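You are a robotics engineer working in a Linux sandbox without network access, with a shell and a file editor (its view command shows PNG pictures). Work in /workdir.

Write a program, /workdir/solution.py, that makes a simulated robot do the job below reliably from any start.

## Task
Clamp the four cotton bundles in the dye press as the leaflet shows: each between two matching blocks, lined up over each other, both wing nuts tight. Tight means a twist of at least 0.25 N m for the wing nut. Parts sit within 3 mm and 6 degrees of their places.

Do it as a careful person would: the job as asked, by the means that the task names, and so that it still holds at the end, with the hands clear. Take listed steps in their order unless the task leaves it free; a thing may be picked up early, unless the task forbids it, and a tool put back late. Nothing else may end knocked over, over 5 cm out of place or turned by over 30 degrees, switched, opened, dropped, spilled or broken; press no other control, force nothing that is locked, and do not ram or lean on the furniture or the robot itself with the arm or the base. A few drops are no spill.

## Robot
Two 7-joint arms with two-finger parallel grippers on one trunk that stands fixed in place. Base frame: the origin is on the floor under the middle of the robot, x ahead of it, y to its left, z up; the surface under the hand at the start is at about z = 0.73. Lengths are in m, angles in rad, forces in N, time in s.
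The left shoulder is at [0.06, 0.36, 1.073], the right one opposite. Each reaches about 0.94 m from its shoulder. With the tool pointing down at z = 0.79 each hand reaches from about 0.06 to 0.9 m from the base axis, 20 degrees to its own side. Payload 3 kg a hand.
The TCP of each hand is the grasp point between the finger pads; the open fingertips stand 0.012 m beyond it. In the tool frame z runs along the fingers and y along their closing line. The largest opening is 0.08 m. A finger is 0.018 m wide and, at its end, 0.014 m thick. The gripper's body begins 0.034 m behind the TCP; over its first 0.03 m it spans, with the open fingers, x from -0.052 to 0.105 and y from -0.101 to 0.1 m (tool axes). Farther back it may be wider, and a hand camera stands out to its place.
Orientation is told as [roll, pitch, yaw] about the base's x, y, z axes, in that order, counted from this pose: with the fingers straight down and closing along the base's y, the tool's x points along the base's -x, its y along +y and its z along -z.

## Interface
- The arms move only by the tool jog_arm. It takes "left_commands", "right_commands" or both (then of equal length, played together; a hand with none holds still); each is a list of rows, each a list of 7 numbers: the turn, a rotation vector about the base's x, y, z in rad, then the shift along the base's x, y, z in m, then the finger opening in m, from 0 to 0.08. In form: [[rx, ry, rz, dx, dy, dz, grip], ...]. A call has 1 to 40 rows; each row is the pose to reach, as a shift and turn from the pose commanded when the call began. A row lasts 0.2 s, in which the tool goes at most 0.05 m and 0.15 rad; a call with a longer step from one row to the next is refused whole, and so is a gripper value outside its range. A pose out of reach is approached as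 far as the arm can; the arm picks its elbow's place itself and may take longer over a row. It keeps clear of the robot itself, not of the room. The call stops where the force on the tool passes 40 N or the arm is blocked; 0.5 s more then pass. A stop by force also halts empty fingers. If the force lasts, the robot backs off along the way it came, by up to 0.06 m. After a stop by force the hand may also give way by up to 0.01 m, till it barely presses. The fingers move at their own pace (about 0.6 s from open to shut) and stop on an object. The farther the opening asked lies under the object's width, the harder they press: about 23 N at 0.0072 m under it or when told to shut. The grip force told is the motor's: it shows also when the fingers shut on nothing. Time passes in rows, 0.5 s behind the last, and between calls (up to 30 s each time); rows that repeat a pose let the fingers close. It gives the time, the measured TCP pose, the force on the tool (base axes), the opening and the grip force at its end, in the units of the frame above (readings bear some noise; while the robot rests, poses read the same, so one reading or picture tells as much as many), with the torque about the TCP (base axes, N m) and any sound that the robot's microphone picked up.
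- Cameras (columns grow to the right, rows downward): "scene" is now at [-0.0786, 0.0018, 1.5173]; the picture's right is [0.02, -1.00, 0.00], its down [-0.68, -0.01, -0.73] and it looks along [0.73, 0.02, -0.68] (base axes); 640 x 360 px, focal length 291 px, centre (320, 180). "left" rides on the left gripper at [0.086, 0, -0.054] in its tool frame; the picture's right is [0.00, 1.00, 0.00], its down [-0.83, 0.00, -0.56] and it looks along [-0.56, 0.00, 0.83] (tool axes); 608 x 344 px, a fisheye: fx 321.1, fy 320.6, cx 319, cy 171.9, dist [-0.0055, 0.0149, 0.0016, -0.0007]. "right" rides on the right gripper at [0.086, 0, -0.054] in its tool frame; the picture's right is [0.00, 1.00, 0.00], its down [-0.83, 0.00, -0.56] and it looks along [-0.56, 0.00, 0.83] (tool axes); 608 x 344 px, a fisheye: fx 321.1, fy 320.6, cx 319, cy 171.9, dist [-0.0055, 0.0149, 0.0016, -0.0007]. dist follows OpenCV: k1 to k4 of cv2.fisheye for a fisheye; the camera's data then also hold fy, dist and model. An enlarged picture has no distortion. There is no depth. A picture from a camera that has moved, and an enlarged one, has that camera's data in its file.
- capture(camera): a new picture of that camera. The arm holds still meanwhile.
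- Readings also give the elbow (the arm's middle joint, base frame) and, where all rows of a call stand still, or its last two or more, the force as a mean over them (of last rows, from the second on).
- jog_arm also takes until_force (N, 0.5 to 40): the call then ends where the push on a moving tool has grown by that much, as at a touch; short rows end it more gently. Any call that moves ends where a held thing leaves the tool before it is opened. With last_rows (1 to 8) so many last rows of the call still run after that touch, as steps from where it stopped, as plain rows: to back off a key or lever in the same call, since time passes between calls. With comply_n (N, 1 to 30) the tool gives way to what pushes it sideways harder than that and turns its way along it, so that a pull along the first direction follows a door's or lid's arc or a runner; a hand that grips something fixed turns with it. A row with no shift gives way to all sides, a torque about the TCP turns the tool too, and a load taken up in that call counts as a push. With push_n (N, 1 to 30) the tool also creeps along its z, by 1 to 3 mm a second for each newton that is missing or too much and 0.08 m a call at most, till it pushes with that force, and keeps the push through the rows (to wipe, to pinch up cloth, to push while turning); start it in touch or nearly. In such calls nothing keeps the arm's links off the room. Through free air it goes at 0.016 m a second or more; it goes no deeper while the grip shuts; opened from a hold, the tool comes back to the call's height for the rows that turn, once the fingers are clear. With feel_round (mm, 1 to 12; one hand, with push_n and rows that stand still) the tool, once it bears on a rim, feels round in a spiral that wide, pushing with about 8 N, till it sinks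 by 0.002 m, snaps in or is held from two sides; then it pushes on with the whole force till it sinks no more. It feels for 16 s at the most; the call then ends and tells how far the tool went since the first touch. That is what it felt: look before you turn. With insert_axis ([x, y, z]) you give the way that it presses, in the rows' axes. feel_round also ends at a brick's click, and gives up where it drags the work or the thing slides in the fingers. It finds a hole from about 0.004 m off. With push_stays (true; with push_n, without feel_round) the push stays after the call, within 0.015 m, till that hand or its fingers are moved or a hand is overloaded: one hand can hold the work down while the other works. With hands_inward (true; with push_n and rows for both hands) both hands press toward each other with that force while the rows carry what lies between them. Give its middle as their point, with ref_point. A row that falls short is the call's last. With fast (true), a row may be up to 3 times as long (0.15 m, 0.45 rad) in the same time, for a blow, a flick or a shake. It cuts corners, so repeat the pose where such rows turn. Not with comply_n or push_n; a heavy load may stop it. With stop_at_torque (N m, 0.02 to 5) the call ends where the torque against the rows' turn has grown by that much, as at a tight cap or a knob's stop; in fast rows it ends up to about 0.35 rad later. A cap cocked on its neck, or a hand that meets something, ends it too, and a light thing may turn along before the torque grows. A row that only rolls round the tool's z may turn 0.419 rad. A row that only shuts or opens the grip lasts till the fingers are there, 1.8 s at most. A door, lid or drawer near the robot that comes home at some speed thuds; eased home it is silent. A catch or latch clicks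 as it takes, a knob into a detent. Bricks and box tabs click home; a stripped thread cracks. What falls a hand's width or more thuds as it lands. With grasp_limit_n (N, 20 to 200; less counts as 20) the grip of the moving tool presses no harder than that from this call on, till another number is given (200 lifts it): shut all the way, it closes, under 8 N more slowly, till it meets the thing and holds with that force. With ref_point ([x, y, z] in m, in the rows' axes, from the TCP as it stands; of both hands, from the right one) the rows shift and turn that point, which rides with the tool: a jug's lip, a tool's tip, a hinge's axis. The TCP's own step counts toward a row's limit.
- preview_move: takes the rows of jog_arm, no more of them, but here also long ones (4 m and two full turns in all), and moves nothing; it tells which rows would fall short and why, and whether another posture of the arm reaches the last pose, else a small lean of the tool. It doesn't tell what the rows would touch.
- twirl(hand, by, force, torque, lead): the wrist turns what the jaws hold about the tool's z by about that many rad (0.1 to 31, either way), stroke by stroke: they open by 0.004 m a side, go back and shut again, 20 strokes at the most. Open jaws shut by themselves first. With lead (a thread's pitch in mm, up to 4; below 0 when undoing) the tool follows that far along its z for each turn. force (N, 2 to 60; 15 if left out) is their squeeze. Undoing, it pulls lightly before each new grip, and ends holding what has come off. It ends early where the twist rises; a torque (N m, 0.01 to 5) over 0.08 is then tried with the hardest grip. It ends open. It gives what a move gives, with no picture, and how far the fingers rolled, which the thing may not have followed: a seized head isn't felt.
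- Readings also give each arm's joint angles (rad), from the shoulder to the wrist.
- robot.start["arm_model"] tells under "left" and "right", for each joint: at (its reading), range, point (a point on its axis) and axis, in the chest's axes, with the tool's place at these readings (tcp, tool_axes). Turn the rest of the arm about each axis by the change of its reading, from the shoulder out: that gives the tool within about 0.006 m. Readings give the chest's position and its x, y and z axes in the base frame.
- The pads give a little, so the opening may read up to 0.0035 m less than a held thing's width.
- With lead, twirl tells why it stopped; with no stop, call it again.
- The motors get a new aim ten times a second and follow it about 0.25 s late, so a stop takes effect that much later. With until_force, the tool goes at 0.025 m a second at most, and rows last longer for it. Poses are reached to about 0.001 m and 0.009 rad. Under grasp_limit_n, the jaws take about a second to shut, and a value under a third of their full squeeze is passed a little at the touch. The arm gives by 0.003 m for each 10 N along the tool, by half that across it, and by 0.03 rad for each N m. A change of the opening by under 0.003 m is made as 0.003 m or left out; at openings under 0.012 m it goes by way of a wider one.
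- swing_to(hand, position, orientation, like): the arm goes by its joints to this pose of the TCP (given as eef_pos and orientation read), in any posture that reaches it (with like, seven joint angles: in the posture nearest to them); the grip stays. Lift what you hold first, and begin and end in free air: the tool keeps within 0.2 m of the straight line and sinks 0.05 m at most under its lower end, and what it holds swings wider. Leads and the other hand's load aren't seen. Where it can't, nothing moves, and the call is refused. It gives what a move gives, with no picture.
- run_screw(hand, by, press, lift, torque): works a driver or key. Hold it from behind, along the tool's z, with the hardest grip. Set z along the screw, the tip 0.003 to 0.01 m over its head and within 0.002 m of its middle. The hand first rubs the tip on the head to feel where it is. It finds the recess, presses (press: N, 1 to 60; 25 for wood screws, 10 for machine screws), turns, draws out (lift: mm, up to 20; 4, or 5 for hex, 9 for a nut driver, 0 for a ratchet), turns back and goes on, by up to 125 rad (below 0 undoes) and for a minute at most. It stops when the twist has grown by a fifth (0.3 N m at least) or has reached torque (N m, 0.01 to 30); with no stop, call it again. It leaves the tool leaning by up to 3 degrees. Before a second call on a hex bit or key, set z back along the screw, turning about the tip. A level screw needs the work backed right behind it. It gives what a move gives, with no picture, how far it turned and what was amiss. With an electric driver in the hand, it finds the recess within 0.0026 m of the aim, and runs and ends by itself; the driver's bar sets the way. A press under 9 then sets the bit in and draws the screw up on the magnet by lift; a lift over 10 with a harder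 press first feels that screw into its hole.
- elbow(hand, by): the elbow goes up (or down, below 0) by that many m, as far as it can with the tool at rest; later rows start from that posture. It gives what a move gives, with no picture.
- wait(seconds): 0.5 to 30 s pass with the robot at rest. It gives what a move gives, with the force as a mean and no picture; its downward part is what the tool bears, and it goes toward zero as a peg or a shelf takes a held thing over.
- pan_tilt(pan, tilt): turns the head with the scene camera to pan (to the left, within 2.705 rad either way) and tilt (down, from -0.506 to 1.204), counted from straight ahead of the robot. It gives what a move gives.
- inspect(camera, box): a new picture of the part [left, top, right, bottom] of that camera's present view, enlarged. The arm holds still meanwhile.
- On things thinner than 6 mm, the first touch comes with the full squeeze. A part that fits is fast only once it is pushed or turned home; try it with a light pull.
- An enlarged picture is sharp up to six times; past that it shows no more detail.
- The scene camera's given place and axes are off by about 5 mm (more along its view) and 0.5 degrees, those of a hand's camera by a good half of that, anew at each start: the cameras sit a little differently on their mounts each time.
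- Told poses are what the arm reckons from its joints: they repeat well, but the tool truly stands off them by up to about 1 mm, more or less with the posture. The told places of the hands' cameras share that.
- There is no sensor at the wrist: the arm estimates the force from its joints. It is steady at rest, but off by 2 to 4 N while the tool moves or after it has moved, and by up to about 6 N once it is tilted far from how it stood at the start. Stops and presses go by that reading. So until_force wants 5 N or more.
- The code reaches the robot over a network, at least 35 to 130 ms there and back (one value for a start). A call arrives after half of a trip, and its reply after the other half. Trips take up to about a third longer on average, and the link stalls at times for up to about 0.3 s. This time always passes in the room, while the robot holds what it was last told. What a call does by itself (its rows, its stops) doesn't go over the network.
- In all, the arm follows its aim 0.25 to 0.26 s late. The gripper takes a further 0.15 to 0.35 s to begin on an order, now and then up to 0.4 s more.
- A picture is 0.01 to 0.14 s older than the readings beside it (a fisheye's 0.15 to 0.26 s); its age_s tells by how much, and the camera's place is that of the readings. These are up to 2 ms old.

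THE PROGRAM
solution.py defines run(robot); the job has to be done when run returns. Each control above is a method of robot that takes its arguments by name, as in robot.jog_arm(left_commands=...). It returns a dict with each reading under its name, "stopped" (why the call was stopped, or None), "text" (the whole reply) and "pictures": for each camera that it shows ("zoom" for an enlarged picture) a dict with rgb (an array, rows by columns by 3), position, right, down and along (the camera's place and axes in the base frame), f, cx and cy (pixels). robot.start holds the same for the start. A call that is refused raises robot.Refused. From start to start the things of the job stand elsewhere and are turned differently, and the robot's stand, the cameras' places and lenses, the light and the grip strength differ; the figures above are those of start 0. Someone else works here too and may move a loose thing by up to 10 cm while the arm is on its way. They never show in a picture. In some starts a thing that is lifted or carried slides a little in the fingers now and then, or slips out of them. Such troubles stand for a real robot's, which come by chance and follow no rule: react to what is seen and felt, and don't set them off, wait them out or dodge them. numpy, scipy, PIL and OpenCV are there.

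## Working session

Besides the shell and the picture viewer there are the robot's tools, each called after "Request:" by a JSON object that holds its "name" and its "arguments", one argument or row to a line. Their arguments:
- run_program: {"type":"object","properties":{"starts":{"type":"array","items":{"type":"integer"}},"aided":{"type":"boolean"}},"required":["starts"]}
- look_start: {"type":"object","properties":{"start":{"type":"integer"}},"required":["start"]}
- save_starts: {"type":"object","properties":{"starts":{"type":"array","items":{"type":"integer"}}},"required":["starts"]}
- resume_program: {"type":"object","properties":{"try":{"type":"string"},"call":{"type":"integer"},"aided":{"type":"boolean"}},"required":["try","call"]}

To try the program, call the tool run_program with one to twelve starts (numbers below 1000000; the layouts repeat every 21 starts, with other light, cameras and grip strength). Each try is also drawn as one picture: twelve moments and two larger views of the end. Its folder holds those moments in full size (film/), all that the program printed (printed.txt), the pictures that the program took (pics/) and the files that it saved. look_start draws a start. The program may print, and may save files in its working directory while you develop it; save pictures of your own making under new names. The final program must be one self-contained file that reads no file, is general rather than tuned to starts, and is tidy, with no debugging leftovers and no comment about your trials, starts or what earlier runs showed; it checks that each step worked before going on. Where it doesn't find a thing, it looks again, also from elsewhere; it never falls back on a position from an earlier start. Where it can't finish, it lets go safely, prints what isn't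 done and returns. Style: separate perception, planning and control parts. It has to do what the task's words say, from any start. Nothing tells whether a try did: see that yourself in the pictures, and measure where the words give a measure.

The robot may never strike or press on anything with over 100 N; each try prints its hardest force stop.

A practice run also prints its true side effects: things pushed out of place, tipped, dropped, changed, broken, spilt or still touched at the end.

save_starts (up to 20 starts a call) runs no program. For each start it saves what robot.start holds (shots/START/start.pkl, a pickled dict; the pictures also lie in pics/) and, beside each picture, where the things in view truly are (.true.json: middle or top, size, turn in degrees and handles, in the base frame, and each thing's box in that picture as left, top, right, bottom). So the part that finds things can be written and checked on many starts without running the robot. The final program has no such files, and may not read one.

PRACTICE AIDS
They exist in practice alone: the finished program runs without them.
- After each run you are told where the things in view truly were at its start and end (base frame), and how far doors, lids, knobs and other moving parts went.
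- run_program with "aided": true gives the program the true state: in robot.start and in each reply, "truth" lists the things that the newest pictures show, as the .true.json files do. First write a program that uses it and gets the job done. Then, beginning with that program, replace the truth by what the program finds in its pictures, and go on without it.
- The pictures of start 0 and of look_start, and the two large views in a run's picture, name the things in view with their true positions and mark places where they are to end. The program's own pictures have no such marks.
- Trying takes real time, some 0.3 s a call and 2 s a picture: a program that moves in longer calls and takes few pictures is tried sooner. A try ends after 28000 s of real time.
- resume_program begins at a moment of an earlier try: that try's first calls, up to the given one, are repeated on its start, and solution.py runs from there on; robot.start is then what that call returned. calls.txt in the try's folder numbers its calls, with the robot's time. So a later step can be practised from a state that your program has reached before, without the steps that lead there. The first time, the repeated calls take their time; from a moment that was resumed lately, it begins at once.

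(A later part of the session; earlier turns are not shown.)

```bash
cd /workdir && ls runs | tail -8 && tail -80 runs/068_start93/log.txt
```

```text
064_start10
064_start11
064_start12
064_start13
065_start10
067_start10
068_start31
068_start93
504 held 0.95/56 [0.0 0.1 -0.1] [0.0 -0.0 0.0]
504 press 1.00/159 [0.3 0.1 -0.4] [0.0 0.0 0.0]
507 held 0.93/57 [-0.0 0.0 -0.0] [0.1 0.1 -0.0]
507 press 1.00/30 [0.0 -0.1 0.0] [0.0 -0.0 -0.0]
509 lowered -0.3 [-0.9 0.4 2.3]
513 top 1.00/130 [-0.1 1.2 0.0] [-0.0 -0.1 -0.3]
513 ACTION MOUNT 16 wing nut left g1 (0.611 -0.126 0.739 y-29 t0)->(0.711 0.079 0.883 y-25 t0)
518 seen 0.93/156 [-0.8 -0.3 -0.0] [0.0 0.0 -0.9]
521 width -1.8
523 seen 0.88/119 [0.5 -0.5 0.0] [-0.0 -0.0 0.2]
523 seen 0.92/119 [-1.0 0.0 0.7] [-0.4 0.1 0.2]
527 held 0.92/119 [0.4 0.3 -0.1] [0.8 -1.1 0.1]
527 press 0.91/238 [-0.2 -0.0 0.3] [0.0 -0.0 -0.0]
527 top 0.98/293 [0.1 0.9 -0.1] [-0.1 0.2 -0.3]
530 held 0.99/120 [0.3 -0.0 -0.2] [0.2 -0.2 -0.6]
530 press 1.00/51 [0.1 -0.5 0.2] [0.0 0.0 0.0]
533 stop stopped in row 10 (left hand): the force on the tool changed by as much as was asked; the commanded pose now lies on the row's line, as far along as the tool go
533 nut set -4.4 [-1.1 2.3 -0.8]
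537 nut turned -5.6 [0.3 -1.9 -2.4] 0.13
541 nut 0.94/157 [-0.1 -0.2 7.6] [0.7 1.2 25.8]
541 ACTION MOVE wing nut right g9 (0.601 -0.049 0.747 y-59 t90)->(0.620 -0.135 0.752 y59 t32)
547 seen 0.97/160 [0.4 0.1 0.0] [14.8 9.2 0.0]
550 width -2.0
552 seen 0.99/147 [1.2 -0.3 0.0] [-1.1 -1.1 -0.6]
552 seen 0.99/149 [-1.3 -0.6 0.9] [0.7 0.2 0.8]
556 held 0.99/149 [0.0 -0.1 0.2] [-0.5 -0.1 0.1]
562 seen 0.92/156 [-3.7 1.0 -0.0] [-0.0 -0.0 -20.0]
562 ACTION MOUNT 17 wing nut right g0 (0.617 -0.134 0.739 y40 t0)->(0.728 -0.136 0.883 y34 t0)
565 seen 0.93/155 [0.1 -0.2 0.0] [0.0 -0.0 1.1]
568 width -1.8
570 seen 0.93/121 [-0.0 -0.7 0.0] [0.0 -0.0 -0.2]
570 seen 0.93/121 [-0.3 -0.0 0.2] [0.5 0.2 -0.3]
574 held 0.95/121 [0.1 -0.0 -0.1] [0.0 0.0 -0.0]
574 press 1.00/222 [0.2 -0.1 -0.0] [0.0 -0.0 0.0]
574 top 1.00/261 [-0.2 0.9 -0.1] [0.0 -0.0 -0.3]
577 held 1.00/121 [-0.1 -0.2 0.0] [-0.5 -0.1 0.3]
577 press 1.00/51 [-0.1 -0.1 -0.0] [0.0 -0.0 -0.0]
581 stop stopped in row 11 (right hand): the force on the tool changed by as much as was asked; the commanded pose now lies on the row's line, as far along as the tool g
581 nut set -4.1 [-1.6 0.3 0.4]
585 nut turned -5.2 [-0.3 1.7 1.7] -20.0
589 nut 0.99/156 [-0.5 0.0 6.0] [-0.3 0.7 23.1]
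592 press 0.95/223 [0.0 -0.0 -0.2] [0.0 -0.0 -0.1]
593 nut 0.97/158 [-0.1 -0.2 6.0] [-0.1 -0.3 23.1]
596 wind right 6.00 2.85
599 wind right 5.43 3.14
602 wind right 4.81 3.14
605 nut 1.00/146 [-0.4 -0.0 4.5] [-0.5 -0.3 38.7]
607 wind right 4.32 3.12
610 wind right 3.70 3.14
613 wind right 3.07 3.14
616 nut 1.00/147 [-0.5 -0.1 2.5] [-0.5 0.1 39.2]
618 wind right 2.45 3.13
621 wind right 1.83 3.14
624 wind right 1.20 3.03
627 nut 0.97/146 [-0.4 -0.2 0.7] [-0.3 0.0 45.9]
629 wind right 0.64 0.20
636 press 0.57/281 [-0.2 -0.1 0.3] [-0.0 -0.0 0.0]
636 TROUBLE the press isn't where it was 
641 whole press 0.82/1405 [0.4 -0.0 0.2] [0.0 -0.0 -0.2]
642 press 0.95/234 [-0.3 -0.2 -0.2] [-0.0 -0.0 0.1]
642 top 0.98/295 [0.1 0.8 0.0] [0.2 0.1 -0.2]
648 press 0.96/224 [-0.0 0.0 0.1] [0.0 -0.0 0.0]
649 nut 0.96/159 [0.0 -0.3 0.5] [-0.7 -0.5 35.5]
656 press 0.58/281 [-0.4 0.1 0.2] [-0.0 -0.0 0.0]
656 TROUBLE the press isn't where it was 
661 whole press 0.84/1405 [0.4 0.1 0.1] [0.0 -0.0 -0.2]
662 press 0.96/234 [-0.2 -0.2 -0.3] [-0.0 -0.0 0.1]
662 top 0.97/295 [-0.0 0.8 0.0] [0.2 0.1 -0.2]
668 press 0.96/224 [-0.1 0.1 0.0] [0.0 -0.0 0.1]
669 nut 0.97/159 [-0.1 -0.2 0.6] [-0.2 -0.4 35.8]
676 press 0.59/281 [-0.4 0.2 0.2] [-0.0 -0.0 0.0]
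676 TROUBLE the press isn't where it was 
681 whole press 0.84/1405 [0.4 0.2 0.3] [0.0 -0.0 -0.2]
682 press 0.96/234 [-0.3 -0.2 -0.3] [-0.0 -0.0 0.1]
682 top 0.97/295 [0.0 0.8 0.0] [0.3 0.1 -0.2]
688 press 0.94/224 [-0.0 -0.1 0.1] [0.0 -0.0 0.1]
689 nut 0.98/159 [0.0 -0.4 0.6] [-1.0 -0.6 35.2]
692 wind right 0.65 0.24
699 press 0.59/281 [-0.6 -0.0 0.2] [-0.0 -0.0 -0.0]
699 TROUBLE the press isn't where it was 
```

```bash
cd /workdir && wc -l src/*.py && cat src/50_job.py
```

```text
   236 src/00_head.py
   341 src/10_parts.py
   648 src/20_perception.py
   624 src/30_planning.py
   181 src/40_control.py
   409 src/50_job.py
  2439 total
# ======================================================================================
# The job
# ======================================================================================

NUDGES = [(0, 0, 0), (0, 0, 0), (0.0012, 0, 0), (-0.0012, 0, 0), (0, 0.0012, 0), (0, -0.0012, 0)]
THREAD_PUSH = 8.0
NUT_OPENING = 0.05
TIGHT = 0.37  # N m: well over the twist asked
STALL = 0.58  # N m with the wrist's own friction: under what would turn the press on the mat
JUST_CLEAR = 0.0006  # a nut's height over its seat
MOST_SETBACKS, MOST_ACTIONS = 8, 30  # for one step of the leaflet


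class Worker:
    """The robot at the bench: it moves its hands about and keeps track of where things are."""

    def __init__(self, robot):
        self.link = Link(robot)
        self.eyes = Eyes(self.link)
        self.arms = {hand: Arm(self.link, hand) for hand in HANDS}
        self.bench = Bench()

    def travel(self, hand, tool, opening=None):
        """Bring a hand to the pose over whatever is in the way, with the other one parked."""
        arm = self.arms[hand]
        for other in self.arms.values():
            if other is not arm or (arm.elbow_is_aside and not arm.load):
                other.park()
        arm.opening = arm.opening if opening is None else opening
        waypoints = route(hand, arm.aim, tool, max(arm.width, arm.opening), arm.load, self.bench.surroundings())
        try:
            arm.move(*waypoints, step=0.045 if tilt_of(tool @ DOWN) < 0.3 else 0.02)
        except Trouble:
            if arm.load is None or arm.is_holding:
                self.bench.snags.append(tool)
            raise
        arm.steady()
        return arm

    def clear_hands(self):
        """Put back what is held, let go and park both arms."""
        self.link.come_to_rest()
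        for arm in self.arms.values():
            if arm.load and arm.is_holding:
                with suppress(Trouble):
                    self.travel(arm.hand, raised(arm.load.taken_at, HOVER))
                    arm.feel(raised(arm.load.taken_at, 0.001))
            arm.load = None
            if arm.is_holding:
                arm.grip(arm.width + SPARE_OPENING + 0.003)
        for arm in self.arms.values():
            arm.park()

    def take_stock(self):
        self.clear_hands()
        if self.eyes.are_calibrated:
            self.review_press()
        else:
            self.get_bearings()
        self.seek_missing()

    def get_bearings(self):
        """Find the mat and the press, and calibrate all cameras on them."""
        sights = [self.eyes.sight_mat()]
        self.bench = Bench(sights[0].place)
        self.seek_missing()
        if self.bench.press is None:
            raise Trouble("the press isn't in view")
        self.clear_hands()
        either_way = [self.eyes.sight_press("scene", guess) for guess in swivelled(self.bench.press, (0, np.pi))]
        sights.append(max(either_way, key=lambda sight: sight.fit.support))
        press = sights[-1].place
        for hand in HANDS:
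            for turn in (1.2, -0.4):
                self.travel(hand, lookout(hand, press[:3, 3], turn), MAX_OPENING)
                sights.append(self.eyes.sight_press(hand, press))
            sights.append(self.eyes.sight_pads(hand))
        self.bench = Bench(*self.eyes.calibrate(sights))

    def review_press(self):
        """Measure anew where the press stands and whether its uppermost parts are in place."""
        bench = self.bench
        hand = min(HANDS, key=lambda hand: norm((self.arms[hand].aim - bench.press)[:3, 3]))
        self.travel(hand, lookout(hand, bench.press[:3, 3], -0.4, height=0.38), MAX_OPENING)
        bench.press = find_press(self.eyes.look_at(hand, bench.press_body, margin=0.08), bench)
        view = self.eyes.look_at(hand, bench.press_body)
        bench.press = follow_press(view, bench)
        check_tops(view, bench, 0.0005)

    def seek_missing(self):
        """Survey the bench with the scene camera, then with the hands' cameras while something is missing."""
        bench, wanted = self.bench, self.bench.missing
        self.clear_hands()
        self.eyes.survey("scene", bench)
        for turn, hand, aside in product((0, 1.4, 2.6), HANDS[::-1], (0.06, 0.33)):
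            if not bench.missing or (BASE in wanted and BASE not in bench.missing):
                return
            log("missing", [kind.name for kind in bench.missing])
            spot = apply(bench.mat, (0.04 * (turn - 1.4), aside * SIDE[hand], 0))
            self.travel(hand, lookout(hand, spot, turn), MAX_OPENING)
            self.eyes.survey(hand, bench)
            if bench.missing and BASE not in wanted and turn and aside < 0.1:
                view = self.eyes.look_at(hand, bench.press_body)
                for stray in filter(None, (find_stray(view, kind, bench) for kind in bench.missing)):
                    bench.add(stray)


class Mover(Worker):
    """Picks parts up and moves them, and the press, about the bench."""

    def take(self, transfer):
        hold, kind, bench = transfer.take, transfer.part.kind, self.bench
        lift = clearing_height(transfer.part, bench.press)
        arm = self.travel(hold.hand, raised(hold.tool, max(lift, viewing_height(kind))), hold.opening)
        bench.loose.remove(transfer.part)
        part = Part(kind, hold.pose)
        part.pose = find_again(self.eyes.look_at(arm.hand, part.body), part, bench.bodies())
        tool = unrolled(part.pose) @ hold.grip.tool
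        arm.move(tool @ pose((0, 0, -kind.height - 0.003)))
        arm.feel(tool, creep=0)
        if norm((arm.tool - tool)[:3, 3]) > 0.003:
            raise Trouble(f"the fingers met something beside the {kind.name}")
        arm.seize(hold.grip.width, kind.name)
        view = self.eyes.look_at(arm.hand, part.body)
        part.pose = find_again(view, part, bench.bodies()[:1], 0.003)
        seeming = find_again(view, part, bench.bodies()[:1], 0.001, [UNSURE])
        arm.load = Load(kind, inv(view.tool) @ part.pose, inv(view.tool) @ seeming, tool)
        arm.move(raised(arm.aim, lift), step=0.02)
        return arm

    def relocate(self, transfer):
        put, kind = transfer.put, transfer.part.kind
        arm = self.take(transfer)
        self.travel(arm.hand, raised(put.tool, HOVER))
        follow_load(self.eyes.look_at_load(arm), arm.load)
        sag = Part(kind, put.pose).bottom - Part(kind, put.tool @ arm.load.pose).bottom
        arm.move(raised(put.tool, sag + 0.02))
        arm.feel(raised(put.tool, sag))
        arm.release(put.opening, viewing_height(kind))
        part = Part(kind, settled(put.pose, self.bench.mat))
        view = self.eyes.look_at(arm.hand, part.body, margin=0.025)
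        part.pose = find_again(view, part, self.bench.bodies(), 0.02, yaws=(0, -0.45, 0.45) if kind is NUT else (0,))
        self.bench.loose.append(part)

    def drag(self, drag):
        part = drag.part
        arm = self.travel(drag.hand, raised(drag.path[0], HOVER), 0)
        self.bench.loose.remove(part)
        seen = find_again(self.eyes.look_at(arm.hand, part.body), part, self.bench.bodies())
        path = [seen @ inv(part.pose) @ tool for tool in drag.path]
        arm.move(raised(path[0], 2 * HOOK_DEPTH), step=0.02)
        arm.move(path[0], step=0.003)
        log("pressing", arm.force, (arm.tool - arm.aim)[:3, 3] * 1000)
        arm.move(*path[1:], step=0.008)
        log("dragged", arm.force, (arm.tool - arm.aim)[:3, 3] * 1000)
        arm.move(raised(arm.aim, HOVER))
        self.seek_missing()

    def walk(self, walk):
        for stride in walk.strides:
            plan = stride.tool_path(self.bench.press, self.bench.stack)
            if plan is None:
                break
            hand, path = plan
            arm = self.travel(hand, raised(path[0], 0.06), ROD_OPENING)
            arm.move(path[0], step=0.02)
            arm.seize(2 * ROD_RADIUS, "rod")
            arm.move(raised(path[0], 0.01), step=0.004)
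            log("lifted", arm.force, (arm.tool - arm.aim)[:3, 3] * 1000)
            arm.move(*[raised(frame, 0.01) for frame in path], step=0.01, turn_step=0.05)
            log("swung", arm.force, (arm.tool - arm.aim)[:3, 3] * 1000)
            arm.move(path[-1], step=0.004)
            arm.release(ROD_OPENING, 0.06)
            self.bench.press = stride.poses(self.bench.press)[-1]
            self.review_press()
        self.seek_missing()


class Fitter(Mover):
    """Fits the parts into the press."""

    def mount(self, transfer, slack):
        """Fit a part; with more slack, the parts count as in place a little farther off."""
        step, bench, hand = transfer.step, self.bench, transfer.take.hand
        place = inv(bench.press) @ transfer.put.pose
        if step.kind in PLANKS:  # once it is held, it hides the press from the hand's camera
            self.travel(hand, raised(transfer.put.tool, entry_height(step) + 0.06), MAX_OPENING)
            bench.press = follow_press(self.eyes.look_at(hand, bench.press_body), bench)
        arm = self.take(transfer)
        insert = self.start_nut if step.kind is NUT else self.lower
        if not any(insert(arm, step, self.line_up(arm, step, place, slack) @ pose(nudge) @ place) for nudge in NUDGES):
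            raise Trouble(f"the {step.kind.name} doesn't go into its place")
        arm.release(transfer.put.opening, viewing_height(step.kind))
        bench.stack.append(step)
        if step.kind is NUT:
            self.see_nut(arm, step)
            return
        view = self.eyes.look_at(hand, *(bench.placed(top).body for top in bench.tops), margin=0.02)
        check_tops(view, bench, slack)
        if step not in bench.stack and step.kind in bench.missing:
            raise Trouble(f"the {step.kind.name} didn't stay in its place")

    def line_up(self, arm, step, place, slack):
        """Bring the load over its place and check what it will cover; gives the pose of the press to aim by."""
        bench, load, count = self.bench, arm.load, len(self.bench.stack)
        lift = clearing_height(bench.placed(step), bench.press)
        self.travel(arm.hand, load.tool_for(bench.press @ place, lift))
        view = self.eyes.look_at_load(arm, bench.press_body)
        follow_load(view, load)
        held, hand = Part(load.kind, view.tool @ load.pose), (hand_shape(arm.width), view.tool)
        if step.kind in PLANKS:  # only the scene camera shows well where its holes are along the press
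            view = self.eyes.look_at("scene", bench.press_body, held.body)
            view.shift(bench.press @ inv(follow_press(view, bench, hiders=[held.body, hand])))
            miss = inv(bench.press) @ (held.pose - find_again(view, held, [hand], 0.005))
            press, slack = bench.press @ pose((miss[0, 3], 0, 0)), slack + 0.001
        else:
            press = bench.press = follow_press(view, bench, hiders=[held.body])
        check_tops(view, bench, slack + 0.0005, [held.body, hand])
        if len(bench.stack) < count:
            raise Trouble(f"what the {step.kind.name} is to lie on has been moved")
        if landmark_of(step) is None:
            return press
        arm.move(load.tool_for(press @ place, min(lift, entry_height(step) + 0.012)))
        view = self.eyes.look_at_load(arm, (load.kind.shape, raised(press @ place, entry_height(step) - 0.01)))
        follow_load(view, load)
        return follow_press(view, bench, landmark_of(step), [(load.kind.shape, view.tool @ load.pose)])

    def height_over(self, arm, goal):
        return (arm.tool @ arm.load.pose - goal)[2, 3]

    def lower(self, arm, step, goal):
        """Lower the load to the goal; gives whether it got there."""
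        load = arm.load
        arm.move(load.tool_for(goal, entry_height(step) + 0.003))
        if step.kind in PLANKS:  # a rod's tip would tilt it in the fingers before any force is felt
            touched = arm.feel(load.tool_for(goal, entry_height(step) - 0.008), creep=0.011)
            if follow_load(self.eyes.look_at_load(arm), load) or touched:
                return False
        arm.feel(load.tool_for(goal, -0.0008), creep=0.009)
        log("lowered", self.height_over(arm, goal), arm.force)
        if self.height_over(arm, goal) > 0.002:
            follow_load(self.eyes.look_at_load(arm), load)
        return self.height_over(arm, goal) < 0.0025

    def start_nut(self, arm, step, seat):
        """Set the held nut on its rod and turn it under a push; gives whether it went on."""
        tip = raised(seat, entry_height(step))
        axis = tip[:3, 3]
        arm.move(arm.load.tool_for(tip, 0.004))
        arm.move(swung(arm.aim, axis, middle_yaw(arm.hand, axis) + 2.6 - yaw_and_lean(arm.hand, arm.aim)[0]))
        arm.feel(raised(arm.aim, -0.012), force=5, creep=0.012)
        log("nut set", self.height_over(arm, tip), arm.force)
        arm.turn(-5.2, axis, THREAD_PUSH)
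        log("nut turned", self.height_over(arm, tip), arm.force, arm.torque)
        if self.height_over(arm, tip) > -0.0035:
            follow_load(self.eyes.look_at_load(arm), arm.load)
        if self.height_over(arm, tip) < -0.0035:
            return True
        arm.turn(5.2, axis)
        return False

    def see_nut(self, arm, step):
        """The pose of the nut of that step; one that has come off is missing from then on."""
        seat = self.bench.placed(step)
        nut = find_nut(self.eyes.look_at(arm.hand, seat.body, margin=0.015), seat.pose)
        if nut is None:
            self.bench.stack.remove(step)
            raise Trouble("the wing nut isn't on its rod")
        return levelled(nut)

    def visit_nut(self, step):
        """Bring the open fingers over a nut; gives the arm and the nut's pose."""
        bench = self.bench
        axis = bench.placed(step).pose[:3, 3]
        hand = nearer_hand(axis)
        arm = self.travel(hand, tool_pose(axis + UP * 0.06, bearing(hand, axis)), NUT_OPENING)
        bench.press = follow_press(self.eyes.look_at(hand, bench.press_body), bench)
        nut = self.see_nut(arm, step)
        arm.move(raised(plan_stroke(hand, nut)[0], 0.03))
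        return arm, nut

    def reach_hub(self, arm, nut, angle):
        """Set the open fingers around a nut's hub; gives how much of the clockwise angle they can turn from there."""
        start, angle = plan_stroke(arm.hand, nut, angle)
        arm.move(pose((start - arm.aim)[:3, 3]) @ arm.aim)
        arm.turn(yaw_and_lean(arm.hand, start)[0] - yaw_and_lean(arm.hand, arm.aim)[0])
        arm.steady()
        return angle

    def push_on(self, arm, nut):
        """Turn a nut under a push, for it to take the thread."""
        angle = self.reach_hub(arm, nut, np.pi)
        arm.seize(2 * HUB_RADIUS, NUT.name)
        arm.turn(-angle, push=THREAD_PUSH)
        arm.grip(NUT_OPENING)

    def screw_down(self, step, height=-np.inf):
        """Turn a nut down in half turns, to that height over its seat or till it resists."""
        arm, nut = self.visit_nut(step)
        seat, last_seen = self.bench.placed(step).pose[2, 3], nut
        for count in range(1, 31):
            angle = min(np.pi, 2 * np.pi * (nut[2, 3] - seat - height) / THREAD_PITCH)
            if angle < 0.2:
                break
            angle = self.reach_hub(arm, nut, angle)
            log("wind", arm.hand, "%.2f %.2f" % ((nut[2, 3] - seat) * 1000, angle))
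            if arm.wind(angle, STALL):
                self.bench.clamping.append(step)
                break
            nut = screwed(nut, angle)
            if count % 3 == 0:
                seen = self.see_nut(arm, step)
                if seen[2, 3] > last_seen[2, 3] - 0.0006:
                    if seen[2, 3] - seat > 0.004:
                        self.push_on(arm, seen)
                    nut = seen = self.see_nut(arm, step)
                nut, last_seen = pose((*nut[:2, 3], (nut + seen)[2, 3] / 2), yaw_of(seen)), seen
        else:
            raise Trouble("the wing nut doesn't run down its thread")
        arm.move(raised(arm.aim, HOVER))

    def is_tight(self, step):
        """Try a nut in small steps; its twist is what falls away as the fingers open."""
        arm, nut = self.visit_nut(step)
        self.reach_hub(arm, nut, 1.0)
        idle = arm.torque
        arm.seize(2 * HUB_RADIUS, NUT.name)
        for angle in (0.24, 0.09, 0.09, 0.12, 0.12, 0.12):
            arm.turn(-angle)
            log("twist", "%.2f" % (arm.torque - idle))
            if arm.torque - idle > 1.2 * TIGHT:
                break
        torque = arm.torque
        arm.grip(NUT_OPENING)
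        twist = torque - (idle + arm.torque) / 2
        log("withstood", "%.2f" % twist)
        arm.move(raised(arm.aim, HOVER))
        return twist > TIGHT

    def tighten(self):
        """Bring one nut just over its washer, clamp with the other one and then with the first, and try both.

        The bar has to come down level and the clamping has to be brisk: a pile that is held only lightly creeps away.
        """
        bench, nuts = self.bench, [step for step in STEPS if step.kind is NUT]
        if not bench.clamping:
            self.screw_down(nuts[1], JUST_CLEAR)
        for _ in range(5):
            for step in nuts:
                if step not in bench.clamping:
                    self.screw_down(step)
            bench.clamping = [step for step in nuts if self.is_tight(step)]
            if bench.clamping == nuts:
                return
        raise Trouble("the wing nuts don't get tight")

    def sees_all_bundles(self):
        self.clear_hands()
        return shows_all_bundles(self.eyes.look_at("scene", self.bench.press_body), self.bench)


def work(fitter):
    """Work through the leaflet; after a trouble, look again and go on. Gives what isn't done."""
    setbacks, actions, mounts = Counter(), Counter(), Counter()
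    is_sure = False
    while True:
        stage = len(fitter.bench.stack)
        actions[stage] += 1
        if setbacks[stage] > MOST_SETBACKS or actions[stage] > MOST_ACTIONS:
            return [f"fitting a {step.kind.name}" for step in fitter.bench.to_do] + ["tightening the wing nuts"]
        try:
            if not is_sure:
                fitter.take_stock()
                is_sure = True
            log("STATE", fitter)
            if not fitter.bench.to_do:
                fitter.tighten()
                return [] if fitter.sees_all_bundles() else ["clamping a bundle that has left the press"]
            action = next_action(fitter.bench)
            log("ACTION", action)
            if action is None:
                raise Trouble(f"no way to get the {fitter.bench.to_do[0].kind.name} to its place")
            if isinstance(action, Walk):
                fitter.walk(action)
            elif isinstance(action, Drag):
                fitter.drag(action)
            elif action.step is None:
                fitter.relocate(action)
            else:
                fitter.mount(action, slack=0.0004 * mounts[action.step])
                mounts[action.step] += 1
        except (Trouble, ValueError, cv2.error) as trouble:  # the last two from a view with nothing to measure
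            print(f"Looking again: {trouble}")
            log("TROUBLE", trouble, "" if isinstance(trouble, Trouble) else traceback.format_exc()[-200:])
            setbacks[stage] += 1
            is_sure = False


def run(robot):
    fitter = Fitter(robot)
    try:
        undone = work(fitter)
    finally:
        with suppress(Trouble):
            fitter.clear_hands()
    if undone:
        print(f"Not done: {', '.join(undone)}.")
    else:
        print("Done: the bundles are clamped and both wing nuts are tight.")
```

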